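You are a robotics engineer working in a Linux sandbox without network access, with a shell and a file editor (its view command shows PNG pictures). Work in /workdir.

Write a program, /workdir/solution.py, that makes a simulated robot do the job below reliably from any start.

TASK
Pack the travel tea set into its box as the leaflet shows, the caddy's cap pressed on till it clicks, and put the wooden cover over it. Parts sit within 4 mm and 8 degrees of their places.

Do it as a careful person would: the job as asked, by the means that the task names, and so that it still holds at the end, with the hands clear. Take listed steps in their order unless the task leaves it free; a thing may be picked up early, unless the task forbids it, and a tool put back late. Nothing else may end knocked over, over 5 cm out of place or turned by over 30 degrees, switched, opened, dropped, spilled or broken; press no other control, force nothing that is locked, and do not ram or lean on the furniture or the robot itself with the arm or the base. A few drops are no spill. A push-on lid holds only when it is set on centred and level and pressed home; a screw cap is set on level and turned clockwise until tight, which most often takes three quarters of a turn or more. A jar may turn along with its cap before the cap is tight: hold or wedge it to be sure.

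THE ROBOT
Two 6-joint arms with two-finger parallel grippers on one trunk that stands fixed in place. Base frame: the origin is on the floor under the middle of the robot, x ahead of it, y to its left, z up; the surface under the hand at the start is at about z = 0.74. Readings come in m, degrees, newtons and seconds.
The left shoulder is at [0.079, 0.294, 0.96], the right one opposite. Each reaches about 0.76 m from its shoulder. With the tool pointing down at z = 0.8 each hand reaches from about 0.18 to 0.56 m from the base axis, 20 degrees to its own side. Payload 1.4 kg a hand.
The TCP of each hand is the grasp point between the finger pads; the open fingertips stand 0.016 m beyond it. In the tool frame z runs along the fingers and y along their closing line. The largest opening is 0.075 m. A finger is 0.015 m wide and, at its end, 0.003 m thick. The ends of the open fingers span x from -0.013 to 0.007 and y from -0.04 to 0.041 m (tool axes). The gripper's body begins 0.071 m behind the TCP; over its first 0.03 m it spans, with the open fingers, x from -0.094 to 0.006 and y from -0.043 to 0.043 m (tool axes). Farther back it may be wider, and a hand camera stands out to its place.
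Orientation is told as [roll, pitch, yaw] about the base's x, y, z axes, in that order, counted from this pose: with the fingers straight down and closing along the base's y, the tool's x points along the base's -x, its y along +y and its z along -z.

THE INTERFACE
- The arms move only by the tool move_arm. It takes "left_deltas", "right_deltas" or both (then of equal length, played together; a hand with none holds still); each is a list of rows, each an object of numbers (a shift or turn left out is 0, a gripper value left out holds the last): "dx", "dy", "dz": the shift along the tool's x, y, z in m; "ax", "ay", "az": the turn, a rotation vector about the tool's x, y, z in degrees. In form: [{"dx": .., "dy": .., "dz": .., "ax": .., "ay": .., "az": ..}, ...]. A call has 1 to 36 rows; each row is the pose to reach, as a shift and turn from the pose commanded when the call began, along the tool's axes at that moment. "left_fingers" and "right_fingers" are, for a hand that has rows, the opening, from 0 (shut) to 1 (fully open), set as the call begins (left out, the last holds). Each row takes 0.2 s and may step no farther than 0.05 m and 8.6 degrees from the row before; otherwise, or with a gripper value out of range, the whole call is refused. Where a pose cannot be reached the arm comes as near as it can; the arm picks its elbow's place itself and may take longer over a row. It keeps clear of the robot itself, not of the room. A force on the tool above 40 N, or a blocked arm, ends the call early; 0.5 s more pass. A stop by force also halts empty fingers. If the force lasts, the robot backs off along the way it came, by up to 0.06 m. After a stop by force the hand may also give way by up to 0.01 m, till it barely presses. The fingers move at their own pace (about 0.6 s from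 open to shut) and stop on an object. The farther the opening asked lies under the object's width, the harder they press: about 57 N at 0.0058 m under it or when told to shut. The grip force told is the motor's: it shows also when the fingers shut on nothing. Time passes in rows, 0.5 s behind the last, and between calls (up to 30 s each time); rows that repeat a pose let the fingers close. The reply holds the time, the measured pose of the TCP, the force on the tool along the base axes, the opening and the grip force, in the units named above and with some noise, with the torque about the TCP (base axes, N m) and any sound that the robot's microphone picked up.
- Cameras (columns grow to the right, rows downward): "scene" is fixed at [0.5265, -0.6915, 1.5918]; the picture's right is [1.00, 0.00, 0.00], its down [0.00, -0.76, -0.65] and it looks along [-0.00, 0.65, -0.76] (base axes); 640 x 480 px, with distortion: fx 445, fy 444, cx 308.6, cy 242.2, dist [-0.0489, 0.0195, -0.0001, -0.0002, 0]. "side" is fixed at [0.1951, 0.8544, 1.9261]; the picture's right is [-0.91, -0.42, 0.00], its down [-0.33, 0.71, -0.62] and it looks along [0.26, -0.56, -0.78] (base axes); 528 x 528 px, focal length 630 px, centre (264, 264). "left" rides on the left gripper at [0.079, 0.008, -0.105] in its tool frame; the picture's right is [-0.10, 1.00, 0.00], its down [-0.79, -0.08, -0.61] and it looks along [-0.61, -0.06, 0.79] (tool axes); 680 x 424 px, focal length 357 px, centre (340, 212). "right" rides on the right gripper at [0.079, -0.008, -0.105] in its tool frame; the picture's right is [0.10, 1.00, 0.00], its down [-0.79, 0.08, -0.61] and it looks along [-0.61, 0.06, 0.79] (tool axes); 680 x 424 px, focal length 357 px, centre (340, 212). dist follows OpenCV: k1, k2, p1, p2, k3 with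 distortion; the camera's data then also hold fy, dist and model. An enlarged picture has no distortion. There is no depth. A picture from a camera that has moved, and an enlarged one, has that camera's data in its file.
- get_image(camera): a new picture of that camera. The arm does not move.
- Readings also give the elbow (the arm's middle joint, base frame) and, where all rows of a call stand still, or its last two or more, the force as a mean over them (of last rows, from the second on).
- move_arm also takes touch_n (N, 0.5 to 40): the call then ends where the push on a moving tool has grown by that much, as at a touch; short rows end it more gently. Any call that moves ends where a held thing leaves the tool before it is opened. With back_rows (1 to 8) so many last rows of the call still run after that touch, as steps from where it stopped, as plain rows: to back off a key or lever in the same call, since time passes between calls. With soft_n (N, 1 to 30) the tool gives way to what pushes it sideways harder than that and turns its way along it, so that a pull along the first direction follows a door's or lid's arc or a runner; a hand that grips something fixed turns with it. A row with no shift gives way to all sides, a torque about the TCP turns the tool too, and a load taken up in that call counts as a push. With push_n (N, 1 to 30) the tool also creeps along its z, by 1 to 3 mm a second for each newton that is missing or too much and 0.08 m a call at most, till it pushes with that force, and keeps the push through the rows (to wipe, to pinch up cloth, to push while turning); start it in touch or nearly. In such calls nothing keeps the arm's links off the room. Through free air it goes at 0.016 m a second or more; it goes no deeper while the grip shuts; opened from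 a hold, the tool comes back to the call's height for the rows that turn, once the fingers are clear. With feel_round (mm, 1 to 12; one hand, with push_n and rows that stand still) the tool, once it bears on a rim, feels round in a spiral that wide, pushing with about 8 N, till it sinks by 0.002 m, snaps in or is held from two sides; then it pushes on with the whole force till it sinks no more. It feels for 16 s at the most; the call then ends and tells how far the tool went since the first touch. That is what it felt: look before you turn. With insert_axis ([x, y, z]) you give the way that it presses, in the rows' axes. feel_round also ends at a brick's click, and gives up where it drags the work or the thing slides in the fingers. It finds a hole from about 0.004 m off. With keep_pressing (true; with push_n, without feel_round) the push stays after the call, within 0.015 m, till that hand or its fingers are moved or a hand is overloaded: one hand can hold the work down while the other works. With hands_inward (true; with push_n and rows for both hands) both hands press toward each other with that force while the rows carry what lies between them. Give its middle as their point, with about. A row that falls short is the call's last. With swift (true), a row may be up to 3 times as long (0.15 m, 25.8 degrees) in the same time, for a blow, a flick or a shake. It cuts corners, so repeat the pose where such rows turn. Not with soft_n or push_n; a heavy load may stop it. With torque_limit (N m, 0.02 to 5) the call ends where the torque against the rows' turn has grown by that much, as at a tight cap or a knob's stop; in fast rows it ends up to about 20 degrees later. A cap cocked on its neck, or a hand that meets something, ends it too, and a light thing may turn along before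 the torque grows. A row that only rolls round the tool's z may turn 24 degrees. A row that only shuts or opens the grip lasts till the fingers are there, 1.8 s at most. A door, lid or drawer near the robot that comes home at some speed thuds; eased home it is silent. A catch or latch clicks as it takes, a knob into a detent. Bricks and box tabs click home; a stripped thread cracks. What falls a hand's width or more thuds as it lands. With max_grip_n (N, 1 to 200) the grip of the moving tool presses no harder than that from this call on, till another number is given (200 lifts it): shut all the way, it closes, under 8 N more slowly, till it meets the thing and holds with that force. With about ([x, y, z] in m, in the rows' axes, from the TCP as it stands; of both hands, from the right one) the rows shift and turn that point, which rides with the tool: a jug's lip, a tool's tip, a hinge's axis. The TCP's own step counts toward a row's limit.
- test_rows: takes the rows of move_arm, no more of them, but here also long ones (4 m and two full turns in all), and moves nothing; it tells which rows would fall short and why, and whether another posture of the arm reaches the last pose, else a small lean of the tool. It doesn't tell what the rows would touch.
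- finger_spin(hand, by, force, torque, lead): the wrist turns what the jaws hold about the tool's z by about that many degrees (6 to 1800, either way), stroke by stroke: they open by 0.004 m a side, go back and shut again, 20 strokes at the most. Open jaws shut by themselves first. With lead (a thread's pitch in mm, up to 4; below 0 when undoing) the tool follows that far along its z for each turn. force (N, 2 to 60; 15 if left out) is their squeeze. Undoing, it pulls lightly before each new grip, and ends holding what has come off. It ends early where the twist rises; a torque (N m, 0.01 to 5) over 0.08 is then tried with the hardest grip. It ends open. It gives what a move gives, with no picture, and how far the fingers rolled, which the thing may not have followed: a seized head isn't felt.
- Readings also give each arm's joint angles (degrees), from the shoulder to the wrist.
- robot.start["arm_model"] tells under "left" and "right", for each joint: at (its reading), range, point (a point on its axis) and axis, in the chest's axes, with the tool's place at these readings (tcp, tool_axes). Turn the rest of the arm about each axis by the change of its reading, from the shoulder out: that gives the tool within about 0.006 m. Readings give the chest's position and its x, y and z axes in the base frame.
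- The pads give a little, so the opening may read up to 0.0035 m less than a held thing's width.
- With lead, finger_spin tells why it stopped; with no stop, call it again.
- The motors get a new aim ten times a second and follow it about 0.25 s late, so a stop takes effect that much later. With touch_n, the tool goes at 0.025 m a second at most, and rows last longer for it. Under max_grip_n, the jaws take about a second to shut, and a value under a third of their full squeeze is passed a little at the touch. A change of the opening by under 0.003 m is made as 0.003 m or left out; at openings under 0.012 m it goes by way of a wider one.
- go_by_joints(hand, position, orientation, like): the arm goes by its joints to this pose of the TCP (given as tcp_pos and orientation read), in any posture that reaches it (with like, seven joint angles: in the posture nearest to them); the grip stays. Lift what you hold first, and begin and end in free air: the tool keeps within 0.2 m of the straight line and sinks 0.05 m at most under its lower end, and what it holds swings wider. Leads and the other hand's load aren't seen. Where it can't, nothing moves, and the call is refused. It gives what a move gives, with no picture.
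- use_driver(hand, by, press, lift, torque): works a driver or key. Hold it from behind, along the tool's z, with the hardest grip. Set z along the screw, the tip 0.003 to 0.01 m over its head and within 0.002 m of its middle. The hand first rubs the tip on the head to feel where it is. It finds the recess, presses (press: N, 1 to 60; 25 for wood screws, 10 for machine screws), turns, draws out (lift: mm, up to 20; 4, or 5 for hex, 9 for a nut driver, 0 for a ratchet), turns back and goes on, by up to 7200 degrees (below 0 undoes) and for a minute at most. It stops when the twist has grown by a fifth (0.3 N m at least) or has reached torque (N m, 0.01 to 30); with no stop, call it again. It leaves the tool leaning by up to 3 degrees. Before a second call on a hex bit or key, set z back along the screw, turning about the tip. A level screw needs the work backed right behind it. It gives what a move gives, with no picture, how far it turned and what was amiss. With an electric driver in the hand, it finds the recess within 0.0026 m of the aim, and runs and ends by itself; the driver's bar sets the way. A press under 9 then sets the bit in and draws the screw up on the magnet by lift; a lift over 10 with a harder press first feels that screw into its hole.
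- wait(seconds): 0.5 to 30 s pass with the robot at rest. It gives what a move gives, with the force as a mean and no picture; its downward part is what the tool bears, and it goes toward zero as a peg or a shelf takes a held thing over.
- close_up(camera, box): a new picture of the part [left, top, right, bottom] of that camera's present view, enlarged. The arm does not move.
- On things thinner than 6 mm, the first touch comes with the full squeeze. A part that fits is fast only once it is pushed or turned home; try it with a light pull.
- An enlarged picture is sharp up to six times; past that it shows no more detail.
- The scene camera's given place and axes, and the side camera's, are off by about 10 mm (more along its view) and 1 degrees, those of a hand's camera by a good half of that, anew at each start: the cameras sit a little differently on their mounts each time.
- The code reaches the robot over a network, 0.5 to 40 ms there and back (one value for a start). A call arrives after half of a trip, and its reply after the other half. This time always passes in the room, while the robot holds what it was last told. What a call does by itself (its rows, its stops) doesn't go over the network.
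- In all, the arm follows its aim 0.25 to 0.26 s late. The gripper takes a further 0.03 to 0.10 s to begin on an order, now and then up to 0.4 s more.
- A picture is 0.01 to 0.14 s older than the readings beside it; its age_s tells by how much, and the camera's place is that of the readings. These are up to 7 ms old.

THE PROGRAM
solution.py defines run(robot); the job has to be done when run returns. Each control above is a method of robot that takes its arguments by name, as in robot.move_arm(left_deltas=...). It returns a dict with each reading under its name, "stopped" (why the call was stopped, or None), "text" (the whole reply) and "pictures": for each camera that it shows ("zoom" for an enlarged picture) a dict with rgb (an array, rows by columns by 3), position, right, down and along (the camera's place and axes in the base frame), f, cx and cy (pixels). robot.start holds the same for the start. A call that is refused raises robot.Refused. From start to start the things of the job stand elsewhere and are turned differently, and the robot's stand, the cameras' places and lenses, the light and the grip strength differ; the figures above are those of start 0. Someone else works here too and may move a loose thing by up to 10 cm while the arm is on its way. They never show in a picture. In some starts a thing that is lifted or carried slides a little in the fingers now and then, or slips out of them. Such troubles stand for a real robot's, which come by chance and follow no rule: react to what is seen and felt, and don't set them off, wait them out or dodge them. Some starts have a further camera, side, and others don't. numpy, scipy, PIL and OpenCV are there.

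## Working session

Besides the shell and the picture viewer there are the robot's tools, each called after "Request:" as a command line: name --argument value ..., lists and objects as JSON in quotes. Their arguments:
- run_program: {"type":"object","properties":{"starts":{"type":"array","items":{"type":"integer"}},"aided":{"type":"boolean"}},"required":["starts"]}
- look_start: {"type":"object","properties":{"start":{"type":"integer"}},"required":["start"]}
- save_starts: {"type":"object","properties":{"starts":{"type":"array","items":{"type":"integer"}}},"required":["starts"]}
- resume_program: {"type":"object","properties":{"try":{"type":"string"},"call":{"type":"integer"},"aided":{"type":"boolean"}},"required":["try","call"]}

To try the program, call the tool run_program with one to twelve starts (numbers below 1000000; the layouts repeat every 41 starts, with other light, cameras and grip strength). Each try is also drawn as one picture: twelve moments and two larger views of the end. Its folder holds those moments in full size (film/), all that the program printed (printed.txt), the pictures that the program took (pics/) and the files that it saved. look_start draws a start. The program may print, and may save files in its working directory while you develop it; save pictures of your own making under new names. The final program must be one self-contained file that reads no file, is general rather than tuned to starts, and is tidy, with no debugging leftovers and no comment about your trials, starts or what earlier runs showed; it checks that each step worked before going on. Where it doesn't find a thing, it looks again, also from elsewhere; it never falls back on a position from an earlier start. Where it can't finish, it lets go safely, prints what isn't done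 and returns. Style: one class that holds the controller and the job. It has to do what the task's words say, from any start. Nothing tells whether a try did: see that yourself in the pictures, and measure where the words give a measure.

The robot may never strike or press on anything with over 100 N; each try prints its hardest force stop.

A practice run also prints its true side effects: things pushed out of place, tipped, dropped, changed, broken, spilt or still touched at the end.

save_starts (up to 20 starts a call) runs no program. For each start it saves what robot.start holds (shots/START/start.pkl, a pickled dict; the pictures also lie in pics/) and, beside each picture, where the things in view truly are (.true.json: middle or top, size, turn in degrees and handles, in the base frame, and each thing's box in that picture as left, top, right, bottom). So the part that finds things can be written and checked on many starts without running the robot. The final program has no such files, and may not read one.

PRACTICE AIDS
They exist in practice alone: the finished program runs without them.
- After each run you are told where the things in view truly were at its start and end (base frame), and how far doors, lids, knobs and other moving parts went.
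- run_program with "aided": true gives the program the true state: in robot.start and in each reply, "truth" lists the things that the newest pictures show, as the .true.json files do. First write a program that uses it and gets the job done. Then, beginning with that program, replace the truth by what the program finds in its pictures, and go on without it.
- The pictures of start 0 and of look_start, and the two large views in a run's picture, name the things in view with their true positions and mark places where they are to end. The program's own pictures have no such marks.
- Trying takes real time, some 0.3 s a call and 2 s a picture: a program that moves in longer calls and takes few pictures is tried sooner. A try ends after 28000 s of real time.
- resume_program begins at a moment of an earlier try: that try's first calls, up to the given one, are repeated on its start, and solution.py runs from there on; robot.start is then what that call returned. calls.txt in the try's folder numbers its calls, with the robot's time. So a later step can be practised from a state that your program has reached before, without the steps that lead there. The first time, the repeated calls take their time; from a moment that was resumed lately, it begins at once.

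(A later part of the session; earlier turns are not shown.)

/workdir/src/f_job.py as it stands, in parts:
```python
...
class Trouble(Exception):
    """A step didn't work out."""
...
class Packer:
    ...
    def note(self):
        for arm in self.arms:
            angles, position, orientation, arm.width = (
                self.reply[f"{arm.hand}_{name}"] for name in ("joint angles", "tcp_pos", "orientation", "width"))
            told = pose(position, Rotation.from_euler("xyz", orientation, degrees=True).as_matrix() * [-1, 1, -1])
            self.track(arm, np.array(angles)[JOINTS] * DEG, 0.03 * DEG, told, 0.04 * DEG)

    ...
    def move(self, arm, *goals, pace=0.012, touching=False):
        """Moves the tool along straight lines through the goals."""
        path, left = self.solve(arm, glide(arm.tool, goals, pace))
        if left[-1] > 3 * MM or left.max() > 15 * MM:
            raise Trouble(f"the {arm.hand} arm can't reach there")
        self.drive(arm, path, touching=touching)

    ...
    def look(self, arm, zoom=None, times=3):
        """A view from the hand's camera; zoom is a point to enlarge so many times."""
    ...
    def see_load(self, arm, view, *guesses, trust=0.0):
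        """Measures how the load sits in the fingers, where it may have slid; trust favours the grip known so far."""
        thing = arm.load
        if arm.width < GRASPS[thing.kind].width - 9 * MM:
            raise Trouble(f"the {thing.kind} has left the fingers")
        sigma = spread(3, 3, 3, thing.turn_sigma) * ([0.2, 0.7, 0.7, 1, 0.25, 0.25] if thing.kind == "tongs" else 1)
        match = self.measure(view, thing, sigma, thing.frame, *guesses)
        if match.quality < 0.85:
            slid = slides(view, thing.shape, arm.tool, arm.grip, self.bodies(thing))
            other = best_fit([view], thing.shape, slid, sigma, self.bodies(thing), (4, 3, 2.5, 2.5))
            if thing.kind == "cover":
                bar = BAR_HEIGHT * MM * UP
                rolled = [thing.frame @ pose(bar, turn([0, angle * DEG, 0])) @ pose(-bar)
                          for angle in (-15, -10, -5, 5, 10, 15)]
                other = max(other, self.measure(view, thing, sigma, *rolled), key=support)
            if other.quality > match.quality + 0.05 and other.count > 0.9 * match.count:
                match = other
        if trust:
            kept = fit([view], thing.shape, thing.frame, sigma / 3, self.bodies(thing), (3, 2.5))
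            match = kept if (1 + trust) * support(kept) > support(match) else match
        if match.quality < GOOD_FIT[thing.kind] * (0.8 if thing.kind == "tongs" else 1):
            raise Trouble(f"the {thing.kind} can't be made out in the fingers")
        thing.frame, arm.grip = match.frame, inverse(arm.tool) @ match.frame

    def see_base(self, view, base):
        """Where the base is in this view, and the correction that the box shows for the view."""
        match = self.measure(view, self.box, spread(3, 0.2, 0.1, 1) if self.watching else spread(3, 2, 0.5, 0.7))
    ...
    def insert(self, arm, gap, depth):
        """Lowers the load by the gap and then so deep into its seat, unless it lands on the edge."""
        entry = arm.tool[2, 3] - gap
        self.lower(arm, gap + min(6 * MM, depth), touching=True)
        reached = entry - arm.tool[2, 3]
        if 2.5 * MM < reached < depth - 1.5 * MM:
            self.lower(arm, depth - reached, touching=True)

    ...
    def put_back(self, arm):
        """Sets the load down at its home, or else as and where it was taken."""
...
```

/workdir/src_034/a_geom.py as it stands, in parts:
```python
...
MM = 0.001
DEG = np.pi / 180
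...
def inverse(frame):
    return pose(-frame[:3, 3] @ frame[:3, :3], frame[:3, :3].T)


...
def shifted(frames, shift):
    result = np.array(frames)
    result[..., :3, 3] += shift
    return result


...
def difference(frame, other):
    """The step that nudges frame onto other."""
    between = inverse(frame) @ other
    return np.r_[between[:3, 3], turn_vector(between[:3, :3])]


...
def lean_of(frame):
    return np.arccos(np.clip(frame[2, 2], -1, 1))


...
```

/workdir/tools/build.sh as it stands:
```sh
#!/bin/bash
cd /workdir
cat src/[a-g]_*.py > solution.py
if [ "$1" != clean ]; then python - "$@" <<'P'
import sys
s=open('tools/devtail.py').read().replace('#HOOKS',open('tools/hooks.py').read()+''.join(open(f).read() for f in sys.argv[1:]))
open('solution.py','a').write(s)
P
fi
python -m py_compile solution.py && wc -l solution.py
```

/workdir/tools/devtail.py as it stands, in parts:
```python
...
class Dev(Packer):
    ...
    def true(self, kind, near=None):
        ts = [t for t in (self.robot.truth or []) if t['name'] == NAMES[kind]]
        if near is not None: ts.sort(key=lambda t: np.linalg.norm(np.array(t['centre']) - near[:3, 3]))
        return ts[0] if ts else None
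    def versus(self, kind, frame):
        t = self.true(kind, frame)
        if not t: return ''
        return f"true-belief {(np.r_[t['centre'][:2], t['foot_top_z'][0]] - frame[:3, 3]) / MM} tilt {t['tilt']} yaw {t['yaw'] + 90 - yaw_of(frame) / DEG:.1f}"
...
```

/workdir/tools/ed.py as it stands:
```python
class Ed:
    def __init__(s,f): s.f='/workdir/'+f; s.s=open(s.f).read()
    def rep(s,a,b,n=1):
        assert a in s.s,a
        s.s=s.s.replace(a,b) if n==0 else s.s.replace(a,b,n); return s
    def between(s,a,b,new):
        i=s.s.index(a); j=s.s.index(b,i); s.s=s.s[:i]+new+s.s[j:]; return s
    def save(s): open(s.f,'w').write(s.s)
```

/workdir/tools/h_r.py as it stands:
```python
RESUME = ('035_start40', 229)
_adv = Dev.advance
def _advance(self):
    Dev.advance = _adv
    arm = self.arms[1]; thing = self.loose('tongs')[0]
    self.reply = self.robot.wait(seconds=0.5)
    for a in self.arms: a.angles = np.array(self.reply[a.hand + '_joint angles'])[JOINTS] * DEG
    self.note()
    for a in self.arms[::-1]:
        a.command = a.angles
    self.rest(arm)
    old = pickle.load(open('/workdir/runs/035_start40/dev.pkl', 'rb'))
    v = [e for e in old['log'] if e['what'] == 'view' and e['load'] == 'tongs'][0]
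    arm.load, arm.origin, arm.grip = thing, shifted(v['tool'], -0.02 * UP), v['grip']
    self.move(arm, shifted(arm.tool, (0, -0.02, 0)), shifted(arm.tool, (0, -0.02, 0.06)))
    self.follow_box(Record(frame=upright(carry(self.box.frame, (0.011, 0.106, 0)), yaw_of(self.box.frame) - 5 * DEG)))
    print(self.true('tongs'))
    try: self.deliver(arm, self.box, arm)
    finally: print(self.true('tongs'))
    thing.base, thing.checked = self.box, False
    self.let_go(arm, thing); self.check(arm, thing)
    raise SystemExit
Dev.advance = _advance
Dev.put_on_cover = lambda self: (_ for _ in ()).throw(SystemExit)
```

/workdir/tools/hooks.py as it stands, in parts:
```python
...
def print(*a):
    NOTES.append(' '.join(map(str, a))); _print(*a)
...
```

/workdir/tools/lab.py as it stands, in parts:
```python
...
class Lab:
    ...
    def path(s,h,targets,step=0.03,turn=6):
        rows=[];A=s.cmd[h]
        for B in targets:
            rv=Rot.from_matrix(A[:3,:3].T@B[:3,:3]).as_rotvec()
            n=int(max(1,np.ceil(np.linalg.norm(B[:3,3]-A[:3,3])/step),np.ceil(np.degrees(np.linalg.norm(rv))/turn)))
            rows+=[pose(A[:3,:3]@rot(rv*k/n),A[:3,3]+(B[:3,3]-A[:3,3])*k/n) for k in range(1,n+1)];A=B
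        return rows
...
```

Request:
resume_program --try "034_start40" --call 241 --aided true

```text
start 40: the program ran to its end; ended at 602 s after 59 calls; force stops 0; side effects: none; picture: runs/039_start40/film.png
truly, at the start (base frame, m): tea set box middle [0.46, 0.04, 0.756], turned -90.0 degrees; green brewing bowl middle [0.52, -0.349, 0.769], turned 4.0 degrees; green bowl lid middle [0.503, 0.35, 0.758], turned 2.0 degrees; brown sharing jug middle [0.496, 0.441, 0.775], turned -88.0 degrees; green china cup middle [0.503, 0.258, 0.76], turned 2.0 degrees; green china cup middle [0.406, 0.436, 0.76], turned 2.0 degrees; green china cup middle [0.407, 0.346, 0.76], turned 2.0 degrees; green china cup middle [0.413, 0.256, 0.76], turned 2.0 degrees; red tea caddy middle [0.5, -0.168, 0.774], turned 4.0 degrees; bamboo cup tongs middle [0.422, -0.266, 0.752], turned -82.0 degrees; wooden box cover middle [0.659, 0.048, 0.801], turned -91.0 degrees; gold caddy cap middle [0.508, -0.254, 0.752], turned 4.0 degrees; cream tea tray middle [0.467, 0.348, 0.747], turned -88.0 degrees; cream tea tray middle [0.477, -0.262, 0.747], turned -86.0 degrees
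truly, at the end (base frame, m): tea set box middle [0.471, 0.146, 0.756], turned -95.0 degrees; green brewing bowl middle [0.517, 0.219, 0.777], turned 49.0 degrees; green bowl lid middle [0.518, 0.219, 0.81], turned -29.0 degrees; brown sharing jug middle [0.509, 0.141, 0.783], turned -94.0 degrees; green china cup middle [0.437, 0.23, 0.778], turned -34.0 degrees; green china cup middle [0.437, 0.23, 0.798], turned -58.0 degrees; green china cup middle [0.438, 0.23, 0.788], turned -34.0 degrees; green china cup middle [0.436, 0.23, 0.768], turned -22.0 degrees; red tea caddy middle [0.503, 0.059, 0.782], turned 3.0 degrees; bamboo cup tongs middle [0.424, -0.269, 0.752], turned -82.0 degrees; wooden box cover middle [0.659, 0.048, 0.801], turned -91.0 degrees; gold caddy cap middle [0.503, 0.059, 0.811], turned 26.0 degrees; cream tea tray middle [0.483, 0.42, 0.747], turned -95.0 degrees; striped towel middle [0.484, -0.531, 0.755], its own corners [[0.614, -0.496, 0.741], [0.363, -0.429, 0.741], [0.366, -0.636, 0.741], [0.618, -0.623, 0.744]], 34% lying open; cream tea tray middle [0.477, -0.262, 0.747], turned -86.0 degrees; green t-shirt middle [0.527, 0.68, 0.744], its own corners (two of the hem, then the upper outer ends) [[0.687, 0.722, 0.75], [0.682, 0.627, 0.746], [0.578, 0.581, 0.754], [0.587, 0.77, 0.728]], the middle of its top edge [0.709, 0.672, 0.743], 26% lying open
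   [231] !! go_by_joints []
{'name': 'bamboo cup tongs', 'centre': [0.41, -0.055, 0.856], 'size': [0.14, 0.017, 0.016], 'yaw': -91.0, 'tilt': 27, 'foot_top_z': [0.816, 0.895]}
{'name': 'bamboo cup tongs', 'centre': [0.41, -0.055, 0.856], 'size': [0.14, 0.017, 0.016], 'yaw': -91.0, 'tilt': 27, 'foot_top_z': [0.816, 0.895]}
Trying again, as the right arm can't reach there.
  (at call 232)
   [242] !! go_by_joints []
{'name': 'bamboo cup tongs', 'centre': [0.425, -0.269, 0.752], 'size': [0.14, 0.017, 0.016], 'yaw': -82.0, 'tilt': 0, 'foot_top_z': [0.744, 0.76]}
{'name': 'bamboo cup tongs', 'centre': [0.425, -0.269, 0.752], 'size': [0.14, 0.017, 0.016], 'yaw': -82.0, 'tilt': 0, 'foot_top_z': [0.744, 0.76]}
Trying again, as the right arm can't reach there.
  (at call 244)
   [254] !! go_by_joints []
{'name': 'bamboo cup tongs', 'centre': [0.425, -0.269, 0.752], 'size': [0.14, 0.017, 0.016], 'yaw': -82.0, 'tilt': 0, 'foot_top_z': [0.744, 0.76]}
{'name': 'bamboo cup tongs', 'centre': [0.425, -0.269, 0.752], 'size': [0.14, 0.017, 0.016], 'yaw': -82.0, 'tilt': 0, 'foot_top_z': [0.744, 0.76]}
Trying again, as the right arm can't reach there.
  (at call 256)
   [266] !! go_by_joints []
{'name': 'bamboo cup tongs', 'centre': [0.424, -0.269, 0.752], 'size': [0.14, 0.017, 0.016], 'yaw': -82.0, 'tilt': 0, 'foot_top_z': [0.744, 0.76]}
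{'name': 'bamboo cup tongs', 'centre': [0.424, -0.269, 0.752], 'size': [0.14, 0.017, 0.016], 'yaw': -82.0, 'tilt': 0, 'foot_top_z': [0.744, 0.76]}
Trying again, as the right arm can't reach there.
  (at call 268)
   [278] !! go_by_joints []
{'name': 'bamboo cup tongs', 'centre': [0.424, -0.269, 0.752], 'size': [0.14, 0.017, 0.016], 'yaw': -82.0, 'tilt': 0, 'foot_top_z': [0.744, 0.76]}
{'name': 'bamboo cup tongs', 'centre': [0.424, -0.269, 0.752], 'size': [0.14, 0.017, 0.016], 'yaw': -82.0, 'tilt': 0, 'foot_top_z': [0.744, 0.76]}
Stopped, as the right arm can't reach there. Not packed: tongs, cover.
VERDICT FAIL tongs [  35.3 -381.5  -22. ] tilt 0 yaw 13.0; cover [195.8 -81.2 -11.5] tilt 0 yaw 4.0
real 181 cpu 10 sim 601.5 calls 287
```

```bash
cd /workdir; cut -c1-170 runs/039_start40/notes.txt
```

```text
   [231] !! go_by_joints []
{'name': 'bamboo cup tongs', 'centre': [0.41, -0.055, 0.856], 'size': [0.14, 0.017, 0.016], 'yaw': -91.0, 'tilt': 27, 'foot_top_z': [0.816, 0.895]}
[232] placed calls 0
{'name': 'bamboo cup tongs', 'centre': [0.41, -0.055, 0.856], 'size': [0.14, 0.017, 0.016], 'yaw': -91.0, 'tilt': 27, 'foot_top_z': [0.816, 0.895]}
Trying again, as the right arm can't reach there.
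   [242] !! go_by_joints []
{'name': 'bamboo cup tongs', 'centre': [0.425, -0.269, 0.752], 'size': [0.14, 0.017, 0.016], 'yaw': -82.0, 'tilt': 0, 'foot_top_z': [0.744, 0.76]}
[244] placed calls 1
{'name': 'bamboo cup tongs', 'centre': [0.425, -0.269, 0.752], 'size': [0.14, 0.017, 0.016], 'yaw': -82.0, 'tilt': 0, 'foot_top_z': [0.744, 0.76]}
Trying again, as the right arm can't reach there.
   [254] !! go_by_joints []
{'name': 'bamboo cup tongs', 'centre': [0.425, -0.269, 0.752], 'size': [0.14, 0.017, 0.016], 'yaw': -82.0, 'tilt': 0, 'foot_top_z': [0.744, 0.76]}
[256] placed calls 1
{'name': 'bamboo cup tongs', 'centre': [0.425, -0.269, 0.752], 'size': [0.14, 0.017, 0.016], 'yaw': -82.0, 'tilt': 0, 'foot_top_z': [0.744, 0.76]}
Trying again, as the right arm can't reach there.
   [266] !! go_by_joints []
{'name': 'bamboo cup tongs', 'centre': [0.424, -0.269, 0.752], 'size': [0.14, 0.017, 0.016], 'yaw': -82.0, 'tilt': 0, 'foot_top_z': [0.744, 0.76]}
[268] placed calls 1
{'name': 'bamboo cup tongs', 'centre': [0.424, -0.269, 0.752], 'size': [0.14, 0.017, 0.016], 'yaw': -82.0, 'tilt': 0, 'foot_top_z': [0.744, 0.76]}
Trying again, as the right arm can't reach there.
   [278] !! go_by_joints []
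{'name': 'bamboo cup tongs', 'centre': [0.424, -0.269, 0.752], 'size': [0.14, 0.017, 0.016], 'yaw': -82.0, 'tilt': 0, 'foot_top_z': [0.744, 0.76]}
[280] placed calls 1
{'name': 'bamboo cup tongs', 'centre': [0.424, -0.269, 0.752], 'size': [0.14, 0.017, 0.016], 'yaw': -82.0, 'tilt': 0, 'foot_top_z': [0.744, 0.76]}
Stopped, as the right arm can't reach there. Not packed: tongs, cover.
VERDICT FAIL tongs [  35.3 -381.5  -22. ] tilt 0 yaw 13.0; cover [195.8 -81.2 -11.5] tilt 0 yaw 4.0
```

```bash
cd /workdir; python - <<'E'
s=open('tools/h_r.py').read()
a=s.index("    try: self.deliver"); b=s.index("Dev.advance = _advance")
s=s[:a]+"""    old = arm.grip
    for shift in ((0, 0, 0), (0, 0.05, 0), (0, 0.04, -0.01)):
        self.move(arm, shifted(arm.tool, shift))
        arm.grip = old; self.note()
        try: self.see_load(arm, self.look(arm), trust=0.3); print('seen', difference(old, arm.grip) / np.repeat([MM, DEG], 3), self.versus('tongs', thing.frame))
        except Trouble as t: print(t)
    self.put_back(arm); print(self.true('tongs'))
    raise SystemExit
"""+s[b:]
open('tools/h_r.py','w').write(s)
E
tools/build.sh tools/h_r.py
```

```text
1823 solution.py
```

Request:
resume_program --try "034_start40" --call 241 --aided true

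```text
start 40: the program ran to its end; ended at 465 s after 15 calls; force stops 0; side effects: none; picture: runs/040_start40/film.png
truly, at the start (base frame, m): tea set box middle [0.46, 0.04, 0.756], turned -90.0 degrees; green brewing bowl middle [0.52, -0.349, 0.769], turned 4.0 degrees; green bowl lid middle [0.503, 0.35, 0.758], turned 2.0 degrees; brown sharing jug middle [0.496, 0.441, 0.775], turned -88.0 degrees; green china cup middle [0.503, 0.258, 0.76], turned 2.0 degrees; green china cup middle [0.406, 0.436, 0.76], turned 2.0 degrees; green china cup middle [0.407, 0.346, 0.76], turned 2.0 degrees; green china cup middle [0.413, 0.256, 0.76], turned 2.0 degrees; red tea caddy middle [0.5, -0.168, 0.774], turned 4.0 degrees; bamboo cup tongs middle [0.422, -0.266, 0.752], turned -82.0 degrees; wooden box cover middle [0.659, 0.048, 0.801], turned -91.0 degrees; gold caddy cap middle [0.508, -0.254, 0.752], turned 4.0 degrees; cream tea tray middle [0.467, 0.348, 0.747], turned -88.0 degrees; cream tea tray middle [0.477, -0.262, 0.747], turned -86.0 degrees
truly, at the end (base frame, m): tea set box middle [0.471, 0.146, 0.756], turned -95.0 degrees; green brewing bowl middle [0.517, 0.219, 0.777], turned 49.0 degrees; green bowl lid middle [0.518, 0.219, 0.81], turned -29.0 degrees; brown sharing jug middle [0.509, 0.141, 0.783], turned -94.0 degrees; green china cup middle [0.437, 0.23, 0.778], turned -34.0 degrees; green china cup middle [0.437, 0.23, 0.798], turned -58.0 degrees; green china cup middle [0.438, 0.23, 0.788], turned -34.0 degrees; green china cup middle [0.436, 0.23, 0.768], turned -22.0 degrees; red tea caddy middle [0.503, 0.059, 0.782], turned 3.0 degrees; bamboo cup tongs middle [0.423, -0.268, 0.752], turned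 -81.0 degrees; wooden box cover middle [0.659, 0.048, 0.801], turned -91.0 degrees; gold caddy cap middle [0.503, 0.059, 0.811], turned 26.0 degrees; cream tea tray middle [0.477, -0.262, 0.747], turned -86.0 degrees; striped towel middle [0.484, -0.531, 0.755], its own corners [[0.614, -0.496, 0.741], [0.363, -0.429, 0.741], [0.366, -0.636, 0.741], [0.618, -0.623, 0.744]], 34% lying open; cream tea tray middle [0.483, 0.42, 0.747], turned -95.0 degrees; green t-shirt middle [0.527, 0.68, 0.744], its own corners (two of the hem, then the upper outer ends) [[0.687, 0.722, 0.75], [0.682, 0.627, 0.746], [0.578, 0.581, 0.754], [0.587, 0.77, 0.728]], the middle of its top edge [0.709, 0.672, 0.743], 26% lying open
   [231] !! go_by_joints []
{'name': 'bamboo cup tongs', 'centre': [0.409, -0.055, 0.856], 'size': [0.14, 0.017, 0.016], 'yaw': -91.0, 'tilt': 28, 'foot_top_z': [0.816, 0.895]}
the tongs can't be made out in the fingers
seen [  0.07  -4.33 -13.13 -20.19  -1.26   0.21] true-belief [ 10.9    1.77 -29.23] tilt 27 yaw 0.4
seen [ -0.01  -6.03 -12.63 -19.66  -0.82   0.27] true-belief [ 10.67   2.76 -29.75] tilt 27 yaw 0.3
{'name': 'bamboo cup tongs', 'centre': [0.423, -0.268, 0.752], 'size': [0.14, 0.017, 0.016], 'yaw': -81.0, 'tilt': 0, 'foot_top_z': [0.744, 0.76]}
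VERDICT FAIL tongs [  34.3 -380.6  -22. ] tilt 0 yaw 14.0; cover [195.8 -81.2 -11.5] tilt 0 yaw 4.0
real 64 cpu 3 sim 464.6 calls 243
```

```bash
cd /workdir; cat > /tmp/e.py <<'E'
import sys
sys.path.insert(0,'tools')
from ed import Ed
e=Ed('src/f_job.py')
e.rep("""        thing.frame, arm.grip = match.frame, inverse(arm.tool) @ match.frame
""","""        thing.frame, arm.grip = match.frame, inverse(arm.tool) @ match.frame
        if thing.kind == "tongs" and lean_of(arm.origin @ arm.grip) > 10 * DEG:
            raise Trouble("the tongs have turned in the fingers")
""")
e.save()
E
python /tmp/e.py; tools/build.sh; cat tools/plantest2.py
```

```text
1798 solution.py
from plantest import *
for k in map(int,sys.argv[1:]):
    p=world(k); packed=dict(box=p.box); out=[]; t0=time.time()
    for kind,b in LEAFLET[:-1]:
        base=packed[b]; th=min([t for t in p.things if t.kind==kind and not t.base],key=lambda t:np.linalg.norm(t.frame[:2,3]-base.frame[:2,3]))
        seat=base.frame@SEATS[kind,b].frame
        pl=p.plan_askew(th,seat) if kind=='tongs' else p.plan(th,th.frame,seat,base); desc=lambda pl,f:f"{pl.arm.hand[0]}{np.degrees(np.arccos(-(f@pl.hold)[2,2])):.0f}/{pl.merit:.0f}" if pl.merit else 'none'
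        if kind=='tongs' and pl.merit: out.append(f"[skew {np.degrees(np.arctan(pl.hold[1,1]/pl.hold[0,1])):.0f}]")
        if pl.merit<112: out.append(f"{kind}:{desc(pl,th.frame)}")
        if pl.merit<110 and kind!='tongs':
            t0=time.time(); r=p.plan_relay(th,seat,base)
            if r.merit>pl.merit+5: out.append(f"RELAY {desc(r,th.frame)}")
        th.frame=seat; th.base=base; packed[kind]=th
    try:
        cv=p.loose('cover')[0]; arm,hold=p.plan_cover(cv); a=p.solve(arm,[cv.frame@hold])[0][0]/DEG; out.append(f'cover {arm.hand[0]} {a[2]:.0f}/{a[3]:.0f}')
    except Trouble: out.append('cover NONE')
    print(k,' '.join(out),flush=True)
```

```bash
cd /workdir; cat tools/plantest2.py; cat tools/build.sh; wc -l src/*
```

```text
from plantest import *
for k in map(int,sys.argv[1:]):
    p=world(k); packed=dict(box=p.box); out=[]; t0=time.time()
    for kind,b in LEAFLET[:-1]:
        base=packed[b]; th=min([t for t in p.things if t.kind==kind and not t.base],key=lambda t:np.linalg.norm(t.frame[:2,3]-base.frame[:2,3]))
        seat=base.frame@SEATS[kind,b].frame
        pl=p.plan_askew(th,seat) if kind=='tongs' else p.plan(th,th.frame,seat,base); desc=lambda pl,f:f"{pl.arm.hand[0]}{np.degrees(np.arccos(-(f@pl.hold)[2,2])):.0f}/{pl.merit:.0f}" if pl.merit else 'none'
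        if kind=='tongs' and pl.merit: out.append(f"[skew {np.degrees(np.arctan(pl.hold[1,1]/pl.hold[0,1])):.0f}]")
        if pl.merit<112: out.append(f"{kind}:{desc(pl,th.frame)}")
        if pl.merit<110 and kind!='tongs':
            t0=time.time(); r=p.plan_relay(th,seat,base)
            if r.merit>pl.merit+5: out.append(f"RELAY {desc(r,th.frame)}")
        th.frame=seat; th.base=base; packed[kind]=th
    try:
        cv=p.loose('cover')[0]; arm,hold=p.plan_cover(cv); a=p.solve(arm,[cv.frame@hold])[0][0]/DEG; out.append(f'cover {arm.hand[0]} {a[2]:.0f}/{a[3]:.0f}')
    except Trouble: out.append('cover NONE')
    print(k,' '.join(out),flush=True)
#!/bin/bash
cd /workdir
cat src/[a-g]_*.py > solution.py
if [ "$1" != clean ]; then python - "$@" <<'P'
import sys
s=open('tools/devtail.py').read().replace('#HOOKS',open('tools/hooks.py').read()+''.join(open(f).read() for f in sys.argv[1:]))
open('solution.py','a').write(s)
P
fi
python -m py_compile solution.py && wc -l solution.py
   93 src/a_geom.py
  106 src/b_shapebits.py
  147 src/c_models.py
  258 src/d_vision.py
   86 src/e_kin.py
  981 src/f_job.py
 1671 total
```

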